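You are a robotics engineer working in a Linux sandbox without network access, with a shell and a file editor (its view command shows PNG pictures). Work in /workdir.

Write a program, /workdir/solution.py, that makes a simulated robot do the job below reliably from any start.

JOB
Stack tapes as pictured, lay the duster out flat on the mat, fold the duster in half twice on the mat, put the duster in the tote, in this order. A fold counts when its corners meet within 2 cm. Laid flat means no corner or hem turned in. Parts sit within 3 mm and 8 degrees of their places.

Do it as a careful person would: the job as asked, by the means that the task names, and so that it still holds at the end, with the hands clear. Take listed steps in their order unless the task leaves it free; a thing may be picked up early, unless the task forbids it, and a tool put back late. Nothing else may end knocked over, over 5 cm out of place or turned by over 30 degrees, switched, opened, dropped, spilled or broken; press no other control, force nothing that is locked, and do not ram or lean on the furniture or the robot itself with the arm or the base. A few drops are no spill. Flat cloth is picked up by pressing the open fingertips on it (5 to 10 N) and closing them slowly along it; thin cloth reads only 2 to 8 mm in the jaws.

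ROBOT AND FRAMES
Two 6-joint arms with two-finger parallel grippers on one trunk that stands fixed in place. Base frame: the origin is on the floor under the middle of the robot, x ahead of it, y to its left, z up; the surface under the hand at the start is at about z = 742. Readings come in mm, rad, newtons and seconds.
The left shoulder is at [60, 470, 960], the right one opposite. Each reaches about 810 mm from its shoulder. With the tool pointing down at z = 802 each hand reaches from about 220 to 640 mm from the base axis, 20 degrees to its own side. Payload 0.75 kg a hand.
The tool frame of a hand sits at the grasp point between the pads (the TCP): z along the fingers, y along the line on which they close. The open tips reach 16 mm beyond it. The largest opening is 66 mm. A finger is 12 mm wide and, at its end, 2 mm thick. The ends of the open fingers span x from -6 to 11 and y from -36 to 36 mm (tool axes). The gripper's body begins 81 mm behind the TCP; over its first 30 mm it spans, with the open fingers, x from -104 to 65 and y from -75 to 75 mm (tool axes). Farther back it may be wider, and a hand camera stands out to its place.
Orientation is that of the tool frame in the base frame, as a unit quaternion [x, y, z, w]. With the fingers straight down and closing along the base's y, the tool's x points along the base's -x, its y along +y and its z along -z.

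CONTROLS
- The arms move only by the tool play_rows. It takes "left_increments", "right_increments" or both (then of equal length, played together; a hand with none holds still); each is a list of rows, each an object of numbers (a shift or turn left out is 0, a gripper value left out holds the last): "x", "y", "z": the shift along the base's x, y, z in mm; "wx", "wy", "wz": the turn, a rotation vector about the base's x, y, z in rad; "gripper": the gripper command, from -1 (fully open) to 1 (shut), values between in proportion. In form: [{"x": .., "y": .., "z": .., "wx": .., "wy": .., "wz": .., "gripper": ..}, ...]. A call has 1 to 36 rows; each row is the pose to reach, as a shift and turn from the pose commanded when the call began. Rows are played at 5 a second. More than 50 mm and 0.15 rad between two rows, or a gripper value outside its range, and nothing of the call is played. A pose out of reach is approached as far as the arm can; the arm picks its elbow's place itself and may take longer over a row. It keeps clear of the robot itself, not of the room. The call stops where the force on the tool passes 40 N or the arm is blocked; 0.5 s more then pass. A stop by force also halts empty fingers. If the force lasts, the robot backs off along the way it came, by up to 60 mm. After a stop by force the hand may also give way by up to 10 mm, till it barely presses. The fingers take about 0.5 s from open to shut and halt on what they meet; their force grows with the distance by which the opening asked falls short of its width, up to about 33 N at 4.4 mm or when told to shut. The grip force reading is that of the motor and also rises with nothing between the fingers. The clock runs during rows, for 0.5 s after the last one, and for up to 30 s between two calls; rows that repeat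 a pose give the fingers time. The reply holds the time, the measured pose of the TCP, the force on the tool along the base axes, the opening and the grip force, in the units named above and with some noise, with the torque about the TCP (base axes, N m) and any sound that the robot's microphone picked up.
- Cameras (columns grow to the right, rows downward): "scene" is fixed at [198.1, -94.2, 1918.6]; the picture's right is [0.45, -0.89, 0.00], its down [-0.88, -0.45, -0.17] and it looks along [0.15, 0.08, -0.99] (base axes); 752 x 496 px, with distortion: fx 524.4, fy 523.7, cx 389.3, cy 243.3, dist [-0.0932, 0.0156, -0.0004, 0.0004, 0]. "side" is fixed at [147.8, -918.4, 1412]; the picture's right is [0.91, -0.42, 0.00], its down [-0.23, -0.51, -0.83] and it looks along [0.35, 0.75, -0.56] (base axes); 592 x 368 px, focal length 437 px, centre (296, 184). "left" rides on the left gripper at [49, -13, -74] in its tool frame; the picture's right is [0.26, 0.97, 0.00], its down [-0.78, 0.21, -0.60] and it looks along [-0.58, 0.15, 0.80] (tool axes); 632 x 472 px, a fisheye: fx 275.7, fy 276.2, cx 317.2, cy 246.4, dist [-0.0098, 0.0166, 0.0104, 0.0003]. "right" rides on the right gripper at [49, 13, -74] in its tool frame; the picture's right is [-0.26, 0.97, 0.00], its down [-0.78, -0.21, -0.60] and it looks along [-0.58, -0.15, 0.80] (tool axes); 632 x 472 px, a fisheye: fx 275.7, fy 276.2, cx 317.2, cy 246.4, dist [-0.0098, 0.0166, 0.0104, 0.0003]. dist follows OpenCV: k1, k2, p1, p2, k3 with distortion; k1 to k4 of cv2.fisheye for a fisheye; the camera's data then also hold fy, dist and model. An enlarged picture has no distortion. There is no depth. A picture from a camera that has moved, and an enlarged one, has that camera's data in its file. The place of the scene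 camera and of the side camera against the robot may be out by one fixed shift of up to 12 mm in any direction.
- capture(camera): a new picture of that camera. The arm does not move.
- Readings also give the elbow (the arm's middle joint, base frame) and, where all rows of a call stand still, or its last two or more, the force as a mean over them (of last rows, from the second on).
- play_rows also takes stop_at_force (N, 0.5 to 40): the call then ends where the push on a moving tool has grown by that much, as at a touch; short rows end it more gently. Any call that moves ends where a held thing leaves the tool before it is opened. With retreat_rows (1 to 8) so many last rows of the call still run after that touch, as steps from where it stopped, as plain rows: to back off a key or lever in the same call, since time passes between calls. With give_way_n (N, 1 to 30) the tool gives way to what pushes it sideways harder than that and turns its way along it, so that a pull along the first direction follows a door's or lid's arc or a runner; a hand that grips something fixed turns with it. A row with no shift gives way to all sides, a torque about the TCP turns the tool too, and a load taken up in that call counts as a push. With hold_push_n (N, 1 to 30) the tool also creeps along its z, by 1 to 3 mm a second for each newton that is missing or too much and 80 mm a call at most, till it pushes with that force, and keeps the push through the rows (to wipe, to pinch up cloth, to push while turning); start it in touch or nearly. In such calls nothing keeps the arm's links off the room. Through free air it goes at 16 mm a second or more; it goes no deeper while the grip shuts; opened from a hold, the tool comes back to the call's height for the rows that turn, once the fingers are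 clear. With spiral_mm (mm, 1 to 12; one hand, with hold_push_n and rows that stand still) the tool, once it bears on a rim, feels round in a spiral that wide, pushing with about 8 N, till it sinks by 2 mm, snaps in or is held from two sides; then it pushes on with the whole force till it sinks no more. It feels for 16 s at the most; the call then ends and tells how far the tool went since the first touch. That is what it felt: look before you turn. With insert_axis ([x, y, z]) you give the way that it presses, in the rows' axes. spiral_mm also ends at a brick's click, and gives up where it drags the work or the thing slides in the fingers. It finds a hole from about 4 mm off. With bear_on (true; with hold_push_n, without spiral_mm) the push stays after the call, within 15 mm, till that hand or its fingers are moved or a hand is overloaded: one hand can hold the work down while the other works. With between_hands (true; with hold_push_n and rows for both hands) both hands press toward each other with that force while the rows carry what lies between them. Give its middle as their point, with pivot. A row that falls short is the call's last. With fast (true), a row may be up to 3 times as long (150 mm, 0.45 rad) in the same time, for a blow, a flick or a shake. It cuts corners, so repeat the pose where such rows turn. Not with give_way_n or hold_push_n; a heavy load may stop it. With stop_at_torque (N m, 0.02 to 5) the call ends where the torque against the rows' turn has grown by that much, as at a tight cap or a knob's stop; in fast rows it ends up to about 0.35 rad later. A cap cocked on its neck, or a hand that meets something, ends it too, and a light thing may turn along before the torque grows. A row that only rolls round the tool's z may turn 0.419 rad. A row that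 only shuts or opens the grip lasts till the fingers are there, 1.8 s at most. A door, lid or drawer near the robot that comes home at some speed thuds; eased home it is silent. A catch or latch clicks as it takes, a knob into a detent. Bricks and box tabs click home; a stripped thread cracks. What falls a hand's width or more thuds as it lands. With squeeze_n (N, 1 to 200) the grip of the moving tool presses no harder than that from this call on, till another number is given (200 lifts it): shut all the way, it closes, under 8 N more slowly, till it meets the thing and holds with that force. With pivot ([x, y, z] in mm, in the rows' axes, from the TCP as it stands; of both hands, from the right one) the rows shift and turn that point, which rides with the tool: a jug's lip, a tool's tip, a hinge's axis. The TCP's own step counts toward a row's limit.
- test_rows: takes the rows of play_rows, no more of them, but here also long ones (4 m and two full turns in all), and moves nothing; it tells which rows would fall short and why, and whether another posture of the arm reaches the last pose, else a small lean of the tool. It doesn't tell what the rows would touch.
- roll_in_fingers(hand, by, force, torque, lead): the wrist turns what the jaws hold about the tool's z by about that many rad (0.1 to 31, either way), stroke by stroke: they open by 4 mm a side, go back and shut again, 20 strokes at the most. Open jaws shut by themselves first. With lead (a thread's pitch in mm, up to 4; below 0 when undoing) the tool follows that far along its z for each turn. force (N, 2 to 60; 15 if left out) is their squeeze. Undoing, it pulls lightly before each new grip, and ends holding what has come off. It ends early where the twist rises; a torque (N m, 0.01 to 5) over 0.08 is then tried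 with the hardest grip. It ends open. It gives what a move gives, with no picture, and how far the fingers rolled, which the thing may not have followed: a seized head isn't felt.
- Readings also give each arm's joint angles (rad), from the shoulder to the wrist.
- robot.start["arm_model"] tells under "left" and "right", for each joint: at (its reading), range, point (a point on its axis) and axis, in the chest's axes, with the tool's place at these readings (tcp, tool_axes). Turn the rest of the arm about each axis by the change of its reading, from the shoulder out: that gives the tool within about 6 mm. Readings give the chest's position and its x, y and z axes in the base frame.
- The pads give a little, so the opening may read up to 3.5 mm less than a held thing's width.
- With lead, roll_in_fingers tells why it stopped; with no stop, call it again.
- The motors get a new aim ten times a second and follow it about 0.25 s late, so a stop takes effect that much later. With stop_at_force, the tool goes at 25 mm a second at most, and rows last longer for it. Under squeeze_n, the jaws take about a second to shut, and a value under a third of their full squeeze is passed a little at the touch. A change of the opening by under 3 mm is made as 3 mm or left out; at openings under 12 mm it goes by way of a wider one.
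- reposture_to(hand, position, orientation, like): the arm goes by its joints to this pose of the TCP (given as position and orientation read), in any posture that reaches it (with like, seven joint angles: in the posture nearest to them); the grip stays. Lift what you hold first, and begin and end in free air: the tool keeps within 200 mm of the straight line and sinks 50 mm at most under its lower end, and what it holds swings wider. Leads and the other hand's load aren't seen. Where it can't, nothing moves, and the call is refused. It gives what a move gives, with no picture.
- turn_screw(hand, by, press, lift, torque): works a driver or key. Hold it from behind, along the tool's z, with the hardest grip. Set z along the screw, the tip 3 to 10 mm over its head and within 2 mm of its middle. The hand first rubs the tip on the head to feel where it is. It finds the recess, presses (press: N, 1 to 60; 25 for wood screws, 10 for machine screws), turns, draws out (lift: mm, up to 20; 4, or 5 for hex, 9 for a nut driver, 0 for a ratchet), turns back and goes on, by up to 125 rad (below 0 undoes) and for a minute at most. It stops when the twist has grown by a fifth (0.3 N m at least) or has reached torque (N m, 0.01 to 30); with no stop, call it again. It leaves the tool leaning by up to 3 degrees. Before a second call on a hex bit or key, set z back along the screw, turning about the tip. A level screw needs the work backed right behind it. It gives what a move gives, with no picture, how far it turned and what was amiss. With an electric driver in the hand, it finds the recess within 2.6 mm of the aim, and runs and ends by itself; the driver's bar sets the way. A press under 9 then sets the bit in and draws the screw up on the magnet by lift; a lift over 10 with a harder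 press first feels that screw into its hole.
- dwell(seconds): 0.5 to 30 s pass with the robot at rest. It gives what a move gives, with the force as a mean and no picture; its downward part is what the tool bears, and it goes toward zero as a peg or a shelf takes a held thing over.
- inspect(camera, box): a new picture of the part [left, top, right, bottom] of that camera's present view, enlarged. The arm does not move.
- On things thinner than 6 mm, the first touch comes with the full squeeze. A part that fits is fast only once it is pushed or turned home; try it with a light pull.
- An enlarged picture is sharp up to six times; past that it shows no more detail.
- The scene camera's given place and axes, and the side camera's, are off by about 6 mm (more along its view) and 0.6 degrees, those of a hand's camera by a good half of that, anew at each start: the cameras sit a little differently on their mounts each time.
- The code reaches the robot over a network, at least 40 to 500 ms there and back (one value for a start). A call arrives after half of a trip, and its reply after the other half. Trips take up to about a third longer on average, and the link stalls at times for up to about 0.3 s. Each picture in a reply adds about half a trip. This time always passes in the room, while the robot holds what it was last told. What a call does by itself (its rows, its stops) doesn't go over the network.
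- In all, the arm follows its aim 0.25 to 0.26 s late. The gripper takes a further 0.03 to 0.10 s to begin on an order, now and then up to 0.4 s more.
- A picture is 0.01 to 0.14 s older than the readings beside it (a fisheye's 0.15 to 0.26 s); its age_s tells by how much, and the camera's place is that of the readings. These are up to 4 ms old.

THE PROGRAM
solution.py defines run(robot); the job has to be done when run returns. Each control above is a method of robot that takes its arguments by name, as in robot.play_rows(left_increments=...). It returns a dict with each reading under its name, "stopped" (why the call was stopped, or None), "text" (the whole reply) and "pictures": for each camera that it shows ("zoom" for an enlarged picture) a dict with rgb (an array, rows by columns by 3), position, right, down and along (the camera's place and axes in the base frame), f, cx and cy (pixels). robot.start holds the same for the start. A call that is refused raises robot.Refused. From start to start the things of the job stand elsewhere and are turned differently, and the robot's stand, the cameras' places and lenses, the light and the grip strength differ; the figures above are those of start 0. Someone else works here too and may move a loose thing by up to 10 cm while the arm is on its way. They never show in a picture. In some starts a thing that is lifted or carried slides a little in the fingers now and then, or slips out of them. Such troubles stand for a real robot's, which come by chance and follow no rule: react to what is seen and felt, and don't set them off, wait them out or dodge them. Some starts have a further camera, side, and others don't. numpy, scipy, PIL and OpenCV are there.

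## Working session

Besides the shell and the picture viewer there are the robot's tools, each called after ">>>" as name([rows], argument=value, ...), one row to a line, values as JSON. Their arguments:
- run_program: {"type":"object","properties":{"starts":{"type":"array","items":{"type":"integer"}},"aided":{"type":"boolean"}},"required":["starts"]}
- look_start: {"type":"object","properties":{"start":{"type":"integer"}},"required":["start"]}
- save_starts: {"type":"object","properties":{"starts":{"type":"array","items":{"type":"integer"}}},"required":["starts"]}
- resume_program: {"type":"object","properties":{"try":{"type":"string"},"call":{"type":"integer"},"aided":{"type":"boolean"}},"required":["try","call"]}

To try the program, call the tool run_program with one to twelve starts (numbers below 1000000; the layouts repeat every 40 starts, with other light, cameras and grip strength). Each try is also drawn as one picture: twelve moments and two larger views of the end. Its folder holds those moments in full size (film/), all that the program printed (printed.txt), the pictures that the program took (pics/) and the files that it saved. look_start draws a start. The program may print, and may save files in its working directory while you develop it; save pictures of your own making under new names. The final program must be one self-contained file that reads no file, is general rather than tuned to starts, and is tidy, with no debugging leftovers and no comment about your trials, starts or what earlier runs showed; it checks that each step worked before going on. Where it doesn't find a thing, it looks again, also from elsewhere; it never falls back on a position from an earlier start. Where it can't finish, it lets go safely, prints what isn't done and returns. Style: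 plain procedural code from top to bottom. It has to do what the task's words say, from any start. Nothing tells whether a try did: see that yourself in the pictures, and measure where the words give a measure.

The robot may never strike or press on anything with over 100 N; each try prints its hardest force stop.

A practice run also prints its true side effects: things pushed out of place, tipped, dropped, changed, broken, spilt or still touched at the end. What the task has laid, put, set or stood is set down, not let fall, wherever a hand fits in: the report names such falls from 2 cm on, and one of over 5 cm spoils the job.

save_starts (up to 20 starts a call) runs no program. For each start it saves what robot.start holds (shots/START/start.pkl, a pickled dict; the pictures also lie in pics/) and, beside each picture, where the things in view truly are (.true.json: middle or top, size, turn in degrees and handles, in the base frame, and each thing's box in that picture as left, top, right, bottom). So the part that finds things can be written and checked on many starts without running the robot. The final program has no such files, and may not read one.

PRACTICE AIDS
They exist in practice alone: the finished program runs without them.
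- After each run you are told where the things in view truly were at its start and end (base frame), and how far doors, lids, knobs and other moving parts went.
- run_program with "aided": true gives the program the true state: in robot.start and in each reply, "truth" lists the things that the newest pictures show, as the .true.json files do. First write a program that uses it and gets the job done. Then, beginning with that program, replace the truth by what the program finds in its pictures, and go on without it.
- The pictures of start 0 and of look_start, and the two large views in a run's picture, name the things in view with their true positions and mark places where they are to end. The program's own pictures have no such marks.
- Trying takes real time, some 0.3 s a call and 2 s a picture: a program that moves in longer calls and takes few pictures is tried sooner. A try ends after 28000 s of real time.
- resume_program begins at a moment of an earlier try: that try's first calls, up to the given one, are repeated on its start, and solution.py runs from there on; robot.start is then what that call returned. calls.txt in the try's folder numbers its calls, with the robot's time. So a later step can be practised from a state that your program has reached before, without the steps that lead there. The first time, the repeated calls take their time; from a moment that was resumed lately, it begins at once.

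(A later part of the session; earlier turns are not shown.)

```bash
cd /workdir && ls && wc -l src/*.py exp.py && cat mk.sh && cat exp.py && cat src/a_head.py src/b_geom.py
```

```text
__pycache__
an1.py
an2.py
an3.py
an4.py
an5.py
an6.py
e2.py
exp.py
lib0.py
mk.sh
mont.py
pics
r.sh
runs
shots
solution.py
src
start0
t1.py
t2.py
t3.py
t4.py
t5.py
t6.py
tmp
v.py
viewc.py
vis0.py
vp.py
   40 src/a_head.py
  173 src/b_geom.py
  215 src/c_arm.py
  186 src/d_calib.py
   85 src/dev.py
  350 src/e_tapes.py
  119 src/f_cloth.py
  184 src/g_grip.py
  182 src/h_spread.py
  181 src/i_fold.py
   10 exp.py
 1725 total
#!/bin/bash
cd /workdir; cat src/[a-z]_*.py src/dev.py ${1:-exp.py} > solution.py; python3 -m py_compile solution.py; date
@guarded
def run(robot):
    DEV['steps'] = 10
    begin(robot); calibrate(); cal_report()
    for level in range(4): stack_tape(level)
    note('TAPES DONE'); keep_state('tapes')
    o = lay_flat(); note('FLAT')
    fold_once(o); o = see_duster(); note('FOLD1', is_folded(o, DUSTER_SIDE)); tc()
    fold_again(o); o = see_duster(); note('FOLD2', is_folded(o, DUSTER_SIDE / 2)); tc('F2')
    see_tote(); put_in_tote(o); park(); tc('END'); keep_pic('p_end', look_closely(at(tote_point(45, 0), MAT_Z), 150))
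"""Stack four tape rolls on the tote's peg, spread the duster, fold it twice and put it in the tote.

Lengths are mm, angles rad. A pose is a pair (position, rotation matrix). The mat is the common
reference: the scene camera and both arms are calibrated against its edges, and all places below
are in that frame unless they are called "read" (as the motors report them).
"""
import cv2
import numpy as np
from scipy.ndimage import gaussian_filter1d, map_coordinates, minimum_filter1d
from scipy.optimize import least_squares, minimize
from scipy.spatial.transform import Rotation

HANDS = ("left", "right")
OTHER = {"left": "right", "right": "left"}
SIDE = {"left": 1.0, "right": -1.0}
UP = np.array([0.0, 0.0, 1.0])

TABLE_Z, MAT_Z = 740.0, 742.0
MAT_HALF = np.array([180.0, 190.0])
TOTE_HALF, TOTE_FLOOR_Z, TOTE_RIM_Z = np.array([160.0, 115.0]), 744.0, 765.0
PEG_OFFSET, PEG_TOP_Z, PEG_TOP_RADIUS = 116.0, 824.0, 11.3
TAPE_ORDER = ("black", "red", "green", "yellow")        # from the bottom up, as the leaflet pictures it
TAPE_RADIUS, TAPE_HEIGHT, CORE_RADIUS = 29.0, 19.0, 17.6
DUSTER_SIDE = 316.0
UPPER_ARM, FOREARM, WRIST_TO_TCP = 305.9, 300.0, 199.7
OPENING = 66.0
BODY_FRONT_X, BODY_TOP_Z = 175.0, 835.0
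GRIPPER_HULL = np.array([(x, side * y, z) for side in (-1, 1) for x, y, z in
                         ((65, 78, -81), (-20, 78, -81), (-109, 35, -81), (75, 20, -70), (10, 55, -55), (60, 60, -150))])
GRIP_SPAN, GRIP_MARGIN = 38.0, 11.0     # the opening for cloth, and how far outside its edge the outer finger lands
TAB = 14.0                              # how far a held edge falls beyond the fingers when they let go
TIP = np.array([5.0, 0.0, 16.0])        # midway between the fingertips, in the tool frame

state = {}


class Unfinished(Exception):
    """A step cannot be completed."""


# ---------------------------------------------------------------- geometry

def unit(v):
    v = np.asarray(v, float)
    return v / np.maximum(np.linalg.norm(v, axis=-1, keepdims=True), 1e-9)


def norm(v):
    return np.linalg.norm(v, axis=-1)


def turn(rotvec):
    return cv2.Rodrigues(np.asarray(rotvec, float))[0]


def turn_between(start, end):
    return Rotation.from_matrix(end @ start.T).as_rotvec()


def wrap(angle, period=2 * np.pi):
    return (angle + period / 2) % period - period / 2


def bearing(v):
    return np.arctan2(v[1], v[0])


def heading(yaw):
    return np.array([np.cos(yaw), np.sin(yaw)])


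def across(v):
    """The plane vector turned a quarter turn to the left."""
    return np.array([-v[1], v[0]])


def at(xy, z):
    return np.array([xy[0], xy[1], z], float)


def tool(yaw, lean=0.0, toward=None):
    """Fingers pointing down and closing across the bearing yaw, then leaned toward a bearing (yaw if none)."""
    upright = np.column_stack([at(-heading(yaw), 0), at(across(heading(yaw)), 0), -UP])
    return turn(at(-lean * across(heading(yaw if toward is None else toward)), 0)) @ upright


def tilt_of(rotation):
    """The rotation vector by which a tool leans from pointing straight down."""
    axis = np.cross(-UP, rotation[:, 2])
    return unit(axis) * np.arctan2(norm(axis), -rotation[2, 2])


def yaw_of(rotation):
    """The yaw of a tool rotation once its lean is taken out."""
    return bearing(-(turn(-tilt_of(rotation)) @ rotation)[:2, 0])


def tip_pose(point, rotation):
    """The tool pose that has its fingertips at point."""
    return np.asarray(point, float) - rotation @ TIP, rotation


def line(start, end, count):
    return list(np.linspace(start, end, count + 1)[1:])


def blend(start, end, share):
    return (start[0] + share * (end[0] - start[0]),
            turn(share * turn_between(start[1], end[1])) @ start[1])


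# ---------------------------------------------------------------- cameras

def given_pose(pic):
    u, _, v = np.linalg.svd(np.column_stack([pic["right"], pic["down"], pic["along"]]))
    return np.array(pic["position"], float), u @ v


def project(pic, points, pose=None):
    """Pixels at which points appear."""
    place, axes = pose or pic["pose"]
    x, y, z = ((np.atleast_2d(points) - place) @ axes).T
    if pic.get("model") == "fisheye":
        radius = np.maximum(np.hypot(x, y), 1e-9)
        angle = np.arctan2(radius, z)
        scale = angle * np.polyval(np.r_[pic["dist"][::-1], 1], angle ** 2) / radius
        x, y = x * scale, y * scale
    else:
        x, y = x / np.maximum(z, 1), y / np.maximum(z, 1)
        if "dist" in pic:
            k1, k2, p1, p2, k3 = pic["dist"]
            r2 = np.minimum(x * x + y * y, 2.0)
            scale = 1 + r2 * (k1 + r2 * (k2 + r2 * k3))
            x, y = (x * scale + 2 * p1 * x * y + p2 * (r2 + 2 * x * x),
                    y * scale + 2 * p2 * x * y + p1 * (r2 + 2 * y * y))
    return np.column_stack([pic["f"] * x + pic["cx"], pic.get("fy", pic["f"]) * y + pic["cy"]])


def sample(image, pixels):
    """Values of a one-channel image at pixels (..., 2); NaN outside it."""
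    return map_coordinates(image, [pixels[..., 1], pixels[..., 0]], order=1, cval=np.nan)


def smooth(image, sigma):
    return cv2.GaussianBlur(image.astype(np.float32), (0, 0), sigma)


def plan_view(pic, middle, half, z, step):
    """The picture redrawn on the level z: rows run along x, columns along y, step mm a pixel.

    Returns the colours (negative where the picture ends) and the place of pixel (0, 0)."""
    half = np.broadcast_to(half, 2)
    origin = np.asarray(middle, float)[:2] - half
    x, y = np.meshgrid(*[origin[i] + step * np.arange(int(2 * half[i] / step) + 1) for i in (0, 1)], indexing="ij")
    pixels = project(pic, np.column_stack([x.ravel(), y.ravel(), np.full(x.size, z)]))
    pixels = pixels.reshape(*x.shape, 2).astype(np.float32)
    colours = cv2.remap(pic["rgb"].astype(np.float32), pixels, None, cv2.INTER_LINEAR, borderValue=(-1, -1, -1))
    return colours, origin


def edge_normals(pic, points, tangents, outward, pose):
    """Pixels of points on an edge and the picture's unit normals there, pointing outward."""
    pixels = project(pic, points, pose)
    along = unit(project(pic, points + 0.1 * tangents, pose) - pixels)
    normals = np.column_stack([along[:, 1], -along[:, 0]])
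    sense = np.sign(((project(pic, points + 0.1 * outward, pose) - pixels) * normals).sum(1))
    return pixels, normals * sense[:, None]


def strongest_steps(pixels, normals, width, strength):
    """Where, within width pixels along each normal, strength(lines of pixels) peaks, and how high."""
    offsets = np.arange(-width - 3, width + 3.01, 0.5)
    score = np.nan_to_num(strength(pixels[:, None] + offsets[None, :, None] * normals[:, None]))
    best = np.clip(score.argmax(1), 1, score.shape[1] - 2)
    before, peak, after = (score[np.arange(len(best)), best + i] for i in (-1, 0, 1))
    shift = np.clip(0.5 * (before - after) / np.minimum(before - 2 * peak + after, -1e-6), -1, 1)
    return pixels + (offsets[6:-6][best] + 0.5 * shift)[:, None] * normals, peak


def rise(values):
    """The growth over one pixel along the lines that strongest_steps samples."""
    return values[:, 7:-5] - values[:, 5:-7]


def edge_misfit(pic, edge, pose):
    points, pixels, normals = edge
    return ((project(pic, points, pose) - pixels) * normals).sum(1)


def look(camera):
    """A new picture, with the camera's calibrated pose under "pose"."""
    pic = dict(state["robot"].capture(camera=camera)["pictures"][camera])
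    if camera in HANDS:
        pic["given"], pic["read"] = given_pose(pic), read_pose(camera)
        pic["joints"] = joint_axes(camera, pic["read"])
        pic["pose"] = hand_camera_pose(pic, state["errors"][camera])
    else:
        pic["pose"] = state.get("scene_pose") or given_pose(pic)
    return pic


def look_closely(middle, radius):
    """An enlarged scene picture of all that lies within radius of the point middle."""
    scene = state["scene"]
    ring = [middle + at(radius * heading(a), 0) for a in np.linspace(0, 2 * np.pi, 16)]
    pixels = project(scene, np.array(ring))
    size = scene["rgb"].shape[1::-1]
    box = np.r_[np.clip(pixels.min(0), 0, size), np.clip(pixels.max(0), 0, size)]
    pic = dict(state["robot"].inspect(camera="scene", box=[int(v) for v in box])["pictures"]["zoom"])
    pic["pose"] = state["scene_pose"]
    return pic
```

```bash
cd /workdir && cat src/c_arm.py src/d_calib.py
```

```text
# ---------------------------------------------------------------- the arms

def read_pose(hand):
    reading = state["reading"]
    return (np.array(reading[hand + "_position"], float),
            Rotation.from_quat(reading[hand + "_orientation"]).as_matrix())


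def grip_width(hand):
    return state["reading"][hand + "_grip_width"]


def upper_arm_angles(hand, pose):
    """Wrist place from the shoulder and the upper arm's angle over the level, elbow up."""
    wrist = pose[0] - WRIST_TO_TCP * pose[1][:, 2] - state["shoulder"][hand]
    span = norm(wrist)
    bend = np.arccos(np.clip((UPPER_ARM ** 2 + span ** 2 - FOREARM ** 2) / (2 * UPPER_ARM * span), -1, 1))
    return wrist, np.arcsin(wrist[2] / span) + bend


def joint_axes(hand, pose):
    """A point on each joint's axis and the axis, from the shoulder out."""
    shoulder = state["shoulder"][hand]
    wrist, slope = upper_arm_angles(hand, pose)
    out = unit(wrist[:2])
    level = at(across(out), 0)
    elbow = UPPER_ARM * at(np.cos(slope) * out, np.sin(slope))
    forearm = unit(wrist - elbow)
    pitch = unit(np.cross(forearm, pose[1][:, 2]) + 0.01 * level)
    return [(shoulder, UP), (shoulder, level), (shoulder + elbow, level), (shoulder + wrist, forearm),
            (shoulder + wrist, pitch * np.sign(pitch @ level)), (shoulder + wrist, pose[1][:, 2])]


def arm_error(joints, errors):
    """The rigid move (rotation, shift) from where the hand is read to where it is.

    errors: six joint offsets, the turn and shift of the arm's foot, the shift and turn of the camera."""
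    rotation, shift = np.eye(3), np.zeros(3)
    turns = [(point, axis * angle) for (point, axis), angle in zip(joints, errors[:6])]
    for point, rotvec in turns[::-1] + [(joints[0][0], errors[6:9])]:
        step = turn(rotvec)
        rotation, shift = step @ rotation, step @ (shift - point) + point
    return rotation, shift + errors[9:12]


def mounted(pose, errors):
    return pose[0] + pose[1] @ errors[12:15], pose[1] @ turn(errors[15:18])


def hand_camera_pose(pic, errors):
    rotation, shift = arm_error(pic["joints"], errors)
    place, axes = mounted(pic["given"], errors)
    return rotation @ place + shift, rotation @ axes


def where(hand):
    """The hand's true pose."""
    pose = read_pose(hand)
    rotation, shift = arm_error(joint_axes(hand, pose), state["errors"][hand])
    return rotation @ pose[0] + shift, rotation @ pose[1]


def tip(hand):
    place, rotation = where(hand)
    return place + rotation @ TIP


def as_read(hand, pose):
    """What the motors read when the hand is truly at pose."""
    guess = pose
    for _ in range(2):
        rotation, shift = arm_error(joint_axes(hand, guess), state["errors"][hand])
        guess = rotation.T @ (pose[0] - shift), rotation.T @ pose[1]
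    return guess


def in_reach(hand, pose, spare=0.0):
    wrist, slope = upper_arm_angles(hand, as_read(hand, pose))
    return 170 < norm(wrist[:2]) and norm(wrist) < 588 - spare and slope > 0.19


def outward(hand, point):
    """The bearing of point from the hand's shoulder."""
    return bearing(np.asarray(point)[:2] - state["shoulder"][hand][:2])


def least_lean(hand, point, yaw, toward=None, most=0.8, spare=0.0):
    """The smallest lean with which the fingertips reach point, or None."""
    for lean in np.arange(0, most + 0.01, 0.04):
        if in_reach(hand, tip_pose(point, tool(yaw, lean, toward)), spare):
            return lean
    return None


def leaning(hand, point, rotation):
    """The pose with the fingertips at point in this rotation, leaned outward as far as it takes to reach."""
    axis = at(-across(heading(outward(hand, point))), 0)
    for lean in np.arange(0, 1.3, 0.04):
        pose = tip_pose(point, turn(lean * axis) @ rotation)
        if in_reach(hand, pose, 4):
            break
    return pose


def reaching(hand, point, yaw=None, lean=0.0):
    """The pose with the fingertips at point that leans outward by lean, or by as much more as it takes."""
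    toward = outward(hand, point)
    return leaning(hand, point, tool(toward if yaw is None else yaw, lean, toward))


# ---------------------------------------------------------------- moving

def grip_value(width):
    return float(np.clip(1 - 2 * width / OPENING, -1, 1))


def play(paths, widths=None, **options):
    """Play the paths (hand: one true pose a row). widths: hand: opening, one for all rows or one a row."""
    count = len(next(iter(paths.values())))
    rows = []
    for index in range(count):
        last = rows[-1][1] if rows else state["aim"]
        poses = {hand: as_read(hand, path[index]) for hand, path in paths.items()}
        parts = 1 + int(max(max(norm(poses[hand][0] - last[hand][0]) / 49, norm(turn_between(last[hand][1], poses[hand][1])) / 0.147)
                            for hand in paths))
        rows += [(index, {hand: blend(last[hand], poses[hand], (part + 1) / parts) for hand in paths}) for part in range(parts)]
    for first in range(0, len(rows), 36):
        arguments = {hand + "_increments": [] for hand in paths}
        for index, poses in rows[first:first + 36]:
            for hand, pose in poses.items():
                place, rotation = state["aim"][hand]
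                row = dict(zip(("x", "y", "z", "wx", "wy", "wz"), np.r_[pose[0] - place, turn_between(rotation, pose[1])].tolist()))
                if widths and hand in widths:
                    row["gripper"] = grip_value(np.broadcast_to(widths[hand], count)[index])
                arguments[hand + "_increments"].append(row)
        state["reading"] = state["robot"].play_rows(**arguments, **options)
        stopped = state["reading"]["stopped"] or "out of reach" in state["reading"]["text"]
        for hand in paths:
            state["aim"][hand] = read_pose(hand) if stopped or "hold_push_n" in options else poses[hand]
        if stopped:
            return False
    return True


def aimed(hand):
    """The true pose that the hand was last sent to."""
    pose = state["aim"][hand]
    rotation, shift = arm_error(joint_axes(hand, pose), state["errors"][hand])
    return rotation @ pose[0] + shift, rotation @ pose[1]


def move(routes, step=35.0, rest=0, widths=None, **options):
    """Take the hands through their poses (hand: list of poses) together, step mm a row at most.

    The wrist turns the way that keeps it off its end stops."""
    def spelled_out(hand, pose):
        ahead = outward(hand, pose[0])
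        return np.r_[pose[0], tilt_of(pose[1]), ahead + wrap(yaw_of(pose[1]) - ahead)]

    paths = {hand: [spelled_out(hand, aimed(hand))] for hand in routes}
    for leg in range(max(len(route) for route in routes.values())):
        ends = {hand: spelled_out(hand, route[min(leg, len(route) - 1)]) for hand, route in routes.items()}
        ways = [ends[hand] - paths[hand][-1] for hand in routes]
        count = int(max(max(norm(way[:3]) / step, norm(way[3:]) / 0.12) for way in ways)) + 1
        for hand in routes:
            paths[hand] += line(paths[hand][-1], ends[hand], count)
    return play({hand: [(row[:3], turn(row[3:6]) @ tool(row[6])) for row in path[1:] + path[-1:] * rest]
                 for hand, path in paths.items()}, widths, **options)


def trust_reading(hand, share=1.0):
    """Take the hand's present lag behind its command as lasting, so that the next move makes up for it."""
    state["aim"][hand] = blend(state["aim"][hand], read_pose(hand), share)


def settle(poses, tolerance=1.5, height_tolerance=4.0, tries=4):
    """Correct the hands (hand: pose) until friction leaves them close to these poses."""
    for _ in range(tries):
        off = {hand: where(hand)[0] - pose[0] for hand, pose in poses.items()}
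        late = [hand for hand in poses if norm(off[hand][:2]) > tolerance or abs(off[hand][2]) > height_tolerance]
        if not late:
            break
        for hand in late:
            trust_reading(hand)
        move({hand: [poses[hand]] for hand in late}, rest=1)


def set_grip(widths, rows=2, **options):
    return play({hand: [aimed(hand)] * rows for hand in widths}, widths, **options)


def raised(pose, height):
    return pose[0] + height * UP, pose[1]


def parked(hand):
    """A pose beside the work, out of the scene camera's way."""
    return np.array([300.0, 540.0 * SIDE[hand] - 40, 1000.0]), tool(0.0)


def park(hands=HANDS):
    routes = {}
    for hand in hands:
        place, rotation = aimed(hand)
        if norm(place - parked(hand)[0]) > 40:
            over = place + rotation @ TIP
            clear = reaching(hand, at(over, max(over[2], 890)), yaw_of(rotation))
            routes[hand] = [clear, parked(hand)]
    close = norm(tip("left") - tip("right")) < 420
    for group in [[hand] for hand in sorted(routes, key=lambda hand: tip(hand)[0])] if close else [list(routes)] * bool(routes):
        move({hand: routes[hand] for hand in group}, step=45, widths={hand: OPENING for hand in group})
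        for hand in group:
            trust_reading(hand, 0.7)


# ---------------------------------------------------------------- the mat and the calibration

def on_mat(x, y):
    """The place x ahead of and y to the left of the mat's middle, along the mat's own edges."""
    middle, yaw = state["mat"]
    return middle + x * heading(yaw) + y * across(heading(yaw))


def mat_outline(mat):
    """Points on the mat's rim, with the rim's direction and its outward normal."""
    middle, yaw = mat
    axes = np.array([heading(yaw), across(heading(yaw))])
    corners = middle + (MAT_HALF * [[-1, -1], [1, -1], [1, 1], [-1, 1]]) @ axes
    shares = np.linspace(0.03, 0.97, 24)
    points = np.array([at(a + s * (b - a), MAT_Z) for a, b in zip(corners, np.roll(corners, -1, 0)) for s in shares])
    tangents = np.repeat(unit(np.c_[np.roll(corners, -1, 0) - corners, np.zeros(4)]), len(shares), 0)
    return points, tangents, np.cross(tangents, UP)


def mat_edge(pic, pose, width, mat=None):
    """The mat's rim as the picture shows it: grey within, bright without."""
    dim, strong = smooth(pic["rgb"].min(2), 0.8), smooth(pic["rgb"].max(2), 0.8)
    white = np.percentile(dim, 88)

    def strength(lines):
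        low, high = sample(dim, lines), sample(strong, lines)
        inside, outside = low[:, :-12], low[:, 12:]
        fits = (inside > 0.15 * white) & (inside < 0.68 * outside) & (outside > 0.45 * white)
        return rise(low) * (fits & (high[:, :-12] < 1.7 * inside))

    points, tangents, normals = mat_outline(mat or state["mat"])
    pixels, normals = edge_normals(pic, points, tangents, normals, pose)
    pixels, height = strongest_steps(pixels, normals, width, strength)
    seen = height > 0.04 * white
    return points[seen], pixels[seen], normals[seen]


def find_mat(pic):
    """The mat's middle and yaw: the grey rectangle with bright table all round."""
    step = 4.0
    colours, origin = plan_view(pic, (500, 0), 700, MAT_Z, step)
    grey = np.log(np.maximum(colours.min(2), 0) + 15)
    inner, outer = (tuple(int(v) for v in (2 * MAT_HALF[::-1] + margin) / step) for margin in (0, 32))
    core = tuple(v - 8 for v in inner)
    centre = (grey.shape[1] - 1) / 2
    best = (-np.inf,)
    for yaw in np.radians(np.arange(-45, 46, 2)):
        warp = cv2.getRotationMatrix2D((centre, centre), -np.degrees(yaw), 1)
        turned = cv2.warpAffine(grey, warp, grey.shape[::-1], borderMode=cv2.BORDER_REPLICATE)
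        sums = [cv2.boxFilter(turned, -1, size, normalize=False) for size in (core, inner, outer)]
        areas = [np.prod(size) for size in (core, inner, outer)]
        score = (sums[2] - sums[1]) / (areas[2] - areas[1]) - (sums[1] - sums[0]) / (areas[1] - areas[0])
        row, column = np.unravel_index(score.argmax(), score.shape)
        if score.max() > best[0]:
            column, row = cv2.invertAffineTransform(warp) @ (column, row, 1)
            best = (score.max(), origin + step * np.array([row, column]), yaw)
    if best[0] < 0.25:
        return None
    values = np.r_[best[1], best[2]]
    for width in (8, 4):
        _, pixels, normals = edge = mat_edge(pic, pic["pose"], width, (values[:2], values[2]))
        local = (edge[0][:, :2] - values[:2]) @ np.array([heading(values[2]), across(heading(values[2]))]).T

        def misfit(v):
            places = v[:2] + local @ np.array([heading(v[2]), across(heading(v[2]))])
            return edge_misfit(pic, (np.c_[places, np.full(len(places), MAT_Z)], pixels, normals), pic["pose"])

        if len(pixels) < 40:
            return None
        values = least_squares(misfit, values, loss="soft_l1", x_scale=[1, 1, 0.005]).x
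    return values[:2], values[2]


def calibrate_scene():
    """Find the mat, then set the scene camera's pose so that the mat's rim fits its enlarged picture."""
    for _ in range(3):
        state["scene"] = look("scene")
        state["mat"] = find_mat(state["scene"])
        if state["mat"]:
            break
    else:
        raise Unfinished("the mat was not found")
    place, axes = state["scene_pose"] = state["scene"]["pose"]
    middle = at(state["mat"][0], MAT_Z)
    pic = look_closely(middle, 280)

    def posed(v):
        return middle + turn(v[3:]) @ (place - middle) + v[:3], turn(v[3:]) @ axes

    values = np.zeros(6)
    for width in (10, 4):
        edge = mat_edge(pic, posed(values), width)
        values = least_squares(lambda v: np.r_[edge_misfit(pic, edge, posed(v)), v[:3] / 20, v[3:] / 0.012],
                               values, loss="soft_l1", f_scale=0.5, x_scale=[1] * 3 + [0.002] * 3).x
    state["scene"]["pose"] = state["scene_pose"] = posed(values)


def finger_outline():
    """Points on the edges of the open fingers that the hand camera sees against the room (tool frame)."""
    points, tangents, normals = [], [], []
    for side in (-1, 1):
        edges = [((0, 33 * side, 16), (1, 0, 0), (0, -side, 0), np.linspace(2, 8, 6)),
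                 ((0, 33 * side, 16), (-0.356, 0.097 * side, -1), (0, -side, 0), np.linspace(3, 28, 8)),
                 ((9.8, 34.9 * side, 16), (0.197, 0.448 * side, -1), (1, 0, 0), np.linspace(3, 25, 8))]
        for start, tangent, normal, distances in edges:
            points += [np.add(start, np.multiply(tangent, d)) for d in distances]
            tangents += [tangent] * len(distances)
            normals += [normal] * len(distances)
    return np.array(points), np.array(tangents, float), np.array(normals, float)


def camera_in_tool(pic):
    place, rotation = pic["read"]
    return rotation.T @ (pic["given"][0] - place), rotation.T @ pic["given"][1]


def finger_edge(pics):
    """The fingers' edges in a hand's pictures, which tell how the camera sits on its mount."""
    pic = pics[-1]
    grey = smooth(np.sort([p["rgb"].mean(2) for p in pics], axis=0)[-2:].mean(0), 0.7)
    place, axes = camera_in_tool(pic)
    points, tangents, normals = finger_outline()
    shifts = np.mgrid[-12:12.1:1, -12:12.1:1, -12:12.1:2].reshape(3, -1).T @ axes.T
    seen = [sample(np.log(grey + 10), project(pic, ((points + side * normals)[None] - shifts[:, None]).reshape(-1, 3),
                                              (place, axes))) for side in (1.2, -1.2)]
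    pose = place + shifts[np.nan_to_num(seen[0] - seen[1]).reshape(len(shifts), -1).mean(1).argmax()], axes
    pixels, normals = edge_normals(pic, points, tangents, normals, pose)
    pixels, _ = strongest_steps(pixels, normals, 6, lambda lines: rise(sample(grey, lines)))
    return pic, (points, pixels, normals)


ERROR_SPREAD = np.array([0.012] * 3 + [0.035] * 3 + [0.008, 0.008, 0.015] + [15, 15, 4] + [4] * 3 + [0.006] * 3)


def fit_errors(hand, slack=0.5):
    """Fit the arm's errors to all that its camera has seen of the mat's rim and of the fingers."""
    def misfit(scaled):
        errors = scaled * ERROR_SPREAD
        parts = [edge_misfit(pic, pic["edge"], hand_camera_pose(pic, errors)) for pic in state["views"][hand]]
        if hand in state["fingers"]:
            pic, edge = state["fingers"][hand]
            parts.append(0.5 * edge_misfit(pic, edge, mounted(camera_in_tool(pic), errors)))
        misses = np.concatenate(parts)
        return np.r_[slack * np.sign(misses) * np.sqrt(np.log1p((misses / slack) ** 2)), 0.5 * scaled]

    state["errors"][hand] = ERROR_SPREAD * least_squares(misfit, state["errors"][hand] / ERROR_SPREAD, max_nfev=15).x


def calibrate_hand(hand):
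    """Look at the mat from several poses and fit the arm's errors."""
    side = SIDE[hand]
    views = state["views"][hand]
    for x, y, height, twist, lean in ((-150, 150, 230, 0.0, 0.0), (-160, 130, 140, -0.9, 0.0), (-160, -20, 150, -0.3, 0.3),
                                      (-60, 60, 190, 0.5, 0.45), (-40, 180, 130, 0.9, 0.0), (20, 150, 150, 0.0, 0.3)):
        point = at(on_mat(x, side * y), MAT_Z + height)
        yaw = outward(hand, point) - side * twist
        move({hand: [reaching(hand, point, yaw, lean)]}, step=45, rest=4, widths={hand: OPENING})
        trust_reading(hand, 0.3)
        views.append(look(hand))
    state["fingers"][hand] = finger_edge(views)
    for width in (45, 25, 10, 4):
        for pic in views:
            pic["edge"] = mat_edge(pic, hand_camera_pose(pic, state["errors"][hand]), width)
        fit_errors(hand, max(0.6, width / 6))
    misses = np.concatenate([edge_misfit(pic, pic["edge"], hand_camera_pose(pic, state["errors"][hand])) for pic in views])
    return (abs(misses) < 1.5).sum() > 150


def begin(robot):
    state.clear()
    start = robot.start
    state.update(robot=robot, reading=start, fingers={}, views={hand: [] for hand in HANDS},
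                 errors={hand: np.zeros(18) for hand in HANDS},
                 shoulder={hand: np.add(start["chest position"], start["arm_model"][hand]["point"][1]) for hand in HANDS})
    state["aim"] = {hand: read_pose(hand) for hand in HANDS}


def calibrate():
    park()
    calibrate_scene()
    for hand in HANDS:
        if not any(calibrate_hand(hand) for _ in range(2)):
            raise Unfinished("the %s hand could not be calibrated" % hand)
        park([hand])
```

```bash
cd /workdir && cat src/f_cloth.py src/g_grip.py
```

```text
# ---------------------------------------------------------------- seeing the duster

def yellowness(colours):
    red, green, blue = np.moveaxis(colours, -1, 0)
    return (np.minimum(red, 1.15 * green) - blue) / (np.maximum(red, green) + 20) * (green > 0.5 * red)


def cloth_outline(pic, middle, half, z=MAT_Z + 2, least_area=6000):
    """The outline of the largest yellow patch, anticlockwise with a point every mm, or None."""
    colours, origin = plan_view(pic, middle, half, z, 1.0)
    mask = (smooth(yellowness(colours), 0.8) > 0.3).astype(np.uint8)
    mask = cv2.morphologyEx(mask, cv2.MORPH_OPEN, np.ones((3, 3), np.uint8))
    contours = cv2.findContours(mask, cv2.RETR_EXTERNAL, cv2.CHAIN_APPROX_NONE)[0]
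    if not contours or max(map(cv2.contourArea, contours)) < least_area:
        return None
    points = max(contours, key=cv2.contourArea)[:, 0, ::-1] + origin
    if cv2.contourArea(points.astype(np.float32), True) < 0:
        points = points[::-1]
    points = gaussian_filter1d(points, 1.2, axis=0, mode="wrap")
    closed = np.vstack([points, points[:1]])
    run = np.r_[0, np.cumsum(norm(np.diff(closed, axis=0)))]
    return np.column_stack([np.interp(np.arange(0, run[-1], 1.0), run, closed[:, i]) for i in (0, 1)])


def see_duster():
    """Clear the view and return the duster's outline."""
    park()
    for camera in ("scene", "scene", "left", "right"):
        rough = cloth_outline(look(camera), on_mat(0, 60), (280, 600))
        if rough is None:
            continue
        middle = (rough.min(0) + rough.max(0)) / 2
        radius = norm(rough - middle).max() + 25
        pic = look_closely(at(middle, MAT_Z), radius)
        outline = cloth_outline(pic, middle, radius)
        if outline is not None:
            log_cloth(pic, outline)  # DEV
            return outline
    raise Unfinished("the duster was not found")


def openness(outline):
    """The share of the whole duster's area that the outline holds."""
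    return cv2.contourArea(outline.astype(np.float32)) / DUSTER_SIDE ** 2


def angles_along(outline, span):
    """The inner angle at each point of the outline, between the points span mm before and after it."""
    before, after = np.roll(outline, span, 0) - outline, np.roll(outline, -span, 0) - outline
    return (bearing(before.T) - bearing(after.T)) % (2 * np.pi)


def find_corners(outline, widest=2.2):
    """Indices of the outline's convex corners."""
    angles = angles_along(outline, 14)
    return np.flatnonzero((angles < widest) & (angles == minimum_filter1d(angles, 25, mode="wrap")))


def stretch(outline, first, last):
    """The part of the outline from one index to another."""
    return np.roll(outline, -first, 0)[:(last - first) % len(outline) + 1]


def bulge(points):
    """How far points stray from the line between the first and the last."""
    return abs((points - points[0]) @ across(unit(points[-1] - points[0]))).max()


def fit_box(outline):
    """The corners, anticlockwise, where the four main sides of a roughly oblong outline meet."""
    corners = cv2.boxPoints(cv2.minAreaRect(outline.astype(np.float32))).astype(float)
    corners = corners if cv2.contourArea(corners.astype(np.float32), True) > 0 else corners[::-1]
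    for _ in range(2):
        ends = [norm(outline - corner).argmin() for corner in corners]
        lines = []
        for first, last in zip(ends, np.roll(ends, -1)):
            side = stretch(outline, first, last)
            side = side[len(side) // 7:len(side) - len(side) // 7]
            if len(side) < 20:
                return corners
            lines.append(cv2.fitLine(side.astype(np.float32), cv2.DIST_HUBER, 0, 0.01, 0.01).reshape(2, 2))
        for k in range(4):
            (way, point), (next_way, next_point) = lines[k - 1], lines[k]
            if abs(across(next_way) @ way) > 0.5:
                corners[k] = point + way * (across(next_way) @ (next_point - point)) / (across(next_way) @ way)
    return corners


def box_misfit(outline, corners):
    """How far the outline stays from each corner, and how far it strays from the sides."""
    polygon = corners.astype(np.float32)
    strays = [abs(cv2.pointPolygonTest(polygon, (float(x), float(y)), True)) for x, y in outline[::3]]
    return np.array([norm(outline - corner).min() for corner in corners]), max(strays)


def from_mat(points):
    """Places in the mat's own axes."""
    middle, yaw = state["mat"]
    return (np.asarray(points)[..., :2] - middle) @ np.array([heading(yaw), across(heading(yaw))]).T


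def sides_of(corners):
    return norm(np.roll(corners, -1, 0) - corners)


def overhang(points):
    """How far points lie outside the mat."""
    return (abs(from_mat(points)) - MAT_HALF).max()


def lies_flat(outline):
    """Whether the outline is the whole square on the mat, with every corner out."""
    corners = fit_box(outline)
    gaps, stray = box_misfit(outline, corners)
    note('flat? open %.3f' % openness(outline), 'sides', sides_of(corners), 'gaps', gaps, 'stray %.1f' % stray, 'at', from_mat(corners).round().tolist())  # DEV
    return (openness(outline) > 0.95 and sides_of(corners).min() > 0.965 * DUSTER_SIDE and gaps.max() < 9 and stray < 9
            and overhang(corners) < 8)


# ---------------------------------------------------------------- taking hold of the duster

def clear_of_body(pose):
    """Whether the gripper keeps clear of the plate on which the arms stand."""
    points = pose[0] + GRIPPER_HULL @ pose[1].T
    return not ((points[:, 0] < BODY_FRONT_X + 18) & (points[:, 2] < BODY_TOP_Z + 12)).any()


def spot_at(outline, index, freedom=0.8):
    """A place just inside the outline, the bearing that leads inward there, and how far a grip may turn from it."""
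    point, before, after = (outline[(index + step) % len(outline)] for step in (0, -28, 28))
    inward = unit(unit(before - point) + unit(after - point) + 0.5 * across(unit(after - before)))
    return point + (17 if freedom > 0.6 else 10) * inward, bearing(inward), freedom


def plan_grip(hand, outline, spot, wanted=None, top_only=False):
    """The best way for the hand to take the cloth at a spot: (cost, place, rotation, inward direction), or None.

    The fingers straddle the edge and take every layer; with top_only both stand on the cloth and take one."""
    anchor, middle, freedom = spot
    polygon, options = outline.astype(np.float32), []
    for angle in middle + np.linspace(-freedom, freedom, 9):
        way = heading(angle)
        depth = next((d for d in range(40) if cv2.pointPolygonTest(polygon, tuple(anchor - d * way), False) < 0), 40)
        place = anchor + (GRIP_SPAN / 2 + (5 if top_only else -GRIP_MARGIN) - depth) * way
        yaw = outward(hand, place) + wrap(angle + np.pi / 2 - outward(hand, place), np.pi)
        lean = least_lean(hand, at(place, MAT_Z), yaw, most=0.72, spare=12)
        if lean is not None and clear_of_body(tip_pose(at(place, MAT_Z), turn(at(-0.08 * across(way), 0)) @ tool(yaw, lean))):
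            options.append((lean + 0.4 * abs(wrap(angle - (middle if wanted is None else wanted))), place, tool(yaw, lean), way))
    return min(options, key=lambda option: option[0]) if options else None


def holds_cloth(hands):
    return all(0.6 < grip_width(hand) < 20 for hand in hands)


def roll_of(hand):
    """The slope of the line between the two fingertips."""
    return np.arcsin(where(hand)[1][2, 1])


def press(rolls, push, rows=3):
    """Press the fingertips on the cloth at these slopes; returns each hand's slope and height."""
    paths = {}
    for hand, roll in rolls.items():
        place, rotation = aimed(hand)
        axis = unit(np.cross(rotation[:, 1], UP))
        paths[hand] = [tip_pose(place + rotation @ TIP, turn(np.clip(roll - roll_of(hand), -0.14, 0.14) * axis) @ rotation)] * rows
    play(paths, hold_push_n=push, insert_axis=[0, 0, -1])
    return {hand: np.array([roll_of(hand), tip(hand)[2]]) for hand in rolls}


def bed_fingers(hands, push=7.0):
    """Rock the pressing hands to find the slope at which they sink lowest, where both fingertips bear."""
    rolls = {hand: 0.0 for hand in hands}
    press(rolls, push, 7)
    for _ in range(2):
        up, down = (press({hand: rolls[hand] + rock for hand in hands}, push) for rock in (0.065, -0.065))
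        shifts = {hand: (up[hand][0] + down[hand][0]) / 2 - (up[hand][1] - down[hand][1]) / grip_width(hand) - rolls[hand] for hand in hands}
        rolls = {hand: rolls[hand] + np.clip(shifts[hand], -0.07, 0.07) for hand in hands}
        note('bed', {h: (np.degrees([up[h][0], down[h][0], rolls[h]]).round(1).tolist(), round(float(up[h][1]), 2), round(float(down[h][1]), 2)) for h in hands})  # DEV
        if max(map(abs, shifts.values())) < 0.04:
            break
    for _ in range(3):
        press(rolls, push)
        if max(abs(roll_of(hand) - rolls[hand]) for hand in hands) < 0.01:
            break


def hover(grips):
    """Bring the open fingertips over their places (hand: (xy, rotation))."""
    routes = {}
    for hand, (xy, rotation) in grips.items():
        above = at(xy - 90 * rotation[:2, 2], MAT_Z + 150)
        routes[hand] = [leaning(hand, above, rotation), leaning(hand, at(xy, MAT_Z + 60), rotation)]
    return move(routes, rest=1, widths={hand: GRIP_SPAN for hand in grips})


def touch_down(grips):
    """Lower the fingertips onto their places (hand: (xy, rotation)) and bed them; tells whether they got there."""
    for height in (32, 15, 1):
        for hand in grips:
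            trust_reading(hand)
        if not move({hand: [tip_pose(at(xy, MAT_Z + height), rotation)] for hand, (xy, rotation) in grips.items()}, step=12):
            return False
    for hand in grips: show(hand, 'near %s' % (tip(hand) - at(grips[hand][0], MAT_Z)))  # DEV
    bed_fingers(grips)
    return True


def shut_and_lift(hands):
    """Shut the fingers and raise the hands clear; tells whether every hand has the cloth."""
    set_grip({hand: 0.0 for hand in hands}, 1)
    move({hand: [leaning(hand, aimed(hand)[0] + aimed(hand)[1] @ TIP + 45 * UP, aimed(hand)[1])] for hand in hands}, step=12, rest=1)
    for hand in hands:
        trust_reading(hand)
        show(hand, 'lifted')  # DEV
    return holds_cloth(hands)


def pinch_up(hands):
    """Close the pressing fingers slowly, which gathers the top layer alone, and lift."""
    openings = np.linspace(GRIP_SPAN - 5, 12, 5)
    play({hand: [aimed(hand)] * len(openings) for hand in hands}, {hand: openings for hand in hands})
    return shut_and_lift(hands)


def sweep_up(inward):
    """While one finger pins the cloth, the other sweeps up its edge (hand: direction into the cloth); then lift."""
    shares = np.arange(1, 7) / 6
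    openings = GRIP_SPAN + shares * (12 - GRIP_SPAN)
    paths = {}
    for hand, way in inward.items():
        place, rotation = aimed(hand)
        sense = np.sign(rotation[:2, 1] @ way)
        outer = place + rotation @ TIP - sense * GRIP_SPAN / 2 * rotation[:, 1]
        paths[hand] = []
        for share, opening in zip(shares, openings):
            rolled = turn(at(-0.15 * share * across(way), 0)) @ rotation
            travel = GRIP_SPAN - opening + 6 * min(1, 3 * share)
            paths[hand].append(tip_pose(outer + at(travel * way, 0) + sense * opening / 2 * rolled[:, 1], rolled))
    before = {hand: tip(hand)[:2] + grip_width(hand) / 2 * way for hand, way in inward.items()}  # DEV
    play(paths, {hand: openings for hand in inward})
    for hand, way in inward.items(): show(hand, 'swept, pin moved %.1f roll %.1f' % ((tip(hand)[:2] + grip_width(hand) / 2 * way - before[hand]) @ way, np.degrees(roll_of(hand))))  # DEV
    return shut_and_lift(inward)


def take(plans, top_only=False):
    """Carry out planned grips (hand: plan); tells whether every hand has the cloth."""
    grips = {hand: plan[1:3] for hand, plan in plans.items()}
    note('take', {h: (from_mat(p[1]).round().tolist(), round(float(np.degrees(bearing(p[3])))), round(float(norm(tilt_of(p[2]))), 2)) for h, p in plans.items()}, 'top' * top_only)  # DEV
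    if not (hover(grips) and touch_down(grips)):
        return False
    return pinch_up(plans) if top_only else sweep_up({hand: plan[3] for hand, plan in plans.items()})


def hand_yaw(hand):
    """The hand's yaw, counted from its arm's bearing so that it tells how far the wrist is wound."""
    place, rotation = aimed(hand)
    return outward(hand, place) + wrap(yaw_of(rotation) - outward(hand, place))


def carry(routes, yaws, step=25.0, rest=0):
    """Take the fingertips through points (hand: list), turning the hands evenly to yaws; tells whether they still hold."""
    poses = {}
    for hand, points in routes.items():
        start = hand_yaw(hand)
        poses[hand] = []
        for point, share in zip(points, np.arange(1, len(points) + 1) / len(points)):
            twist = np.clip(start + share * (yaws[hand] - start) - outward(hand, point), -2.6, 2.6)
            poses[hand].append(reaching(hand, point, outward(hand, point) + twist))
    move(poses, step, rest)
    return holds_cloth(routes)


def release(hands=HANDS):
    """Open the fingers slowly and draw the hands back, up and apart."""
    openings = np.linspace(14, 30, 3)
    play({hand: [aimed(hand)] * len(openings) for hand in hands}, {hand: openings for hand in hands})
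    routes = {}
    for hand in hands:
        place, rotation = aimed(hand)
        point = place + rotation @ TIP
        away = 45 * unit((point - tip(OTHER[hand]))[:2]) * (len(hands) > 1)
        routes[hand] = [leaning(hand, point + 60 * UP, rotation), leaning(hand, point + at(away - 70 * rotation[:2, 2], 130), rotation)]
    move(routes, 20)


def give_up(hands=HANDS):
    """Lower whatever the hands still hold onto the table and let go of it."""
    note('GIVE UP', {h: grip_width(h) for h in hands})  # DEV
    for hand in hands:
        if not holds_cloth([hand]) and len(hands) > 1:
            release([hand])
            park([hand])
    holding = [hand for hand in hands if holds_cloth([hand])]
    if holding:
        carry({hand: [at((max(tip(hand)[0], BODY_FRONT_X + 130), tip(hand)[1]), z) for z in (tip(hand)[2], MAT_Z + 25)] for hand in holding},
              {hand: hand_yaw(hand) for hand in holding})
    if holding or len(hands) == 1:
        release(holding or hands)
    return False
```

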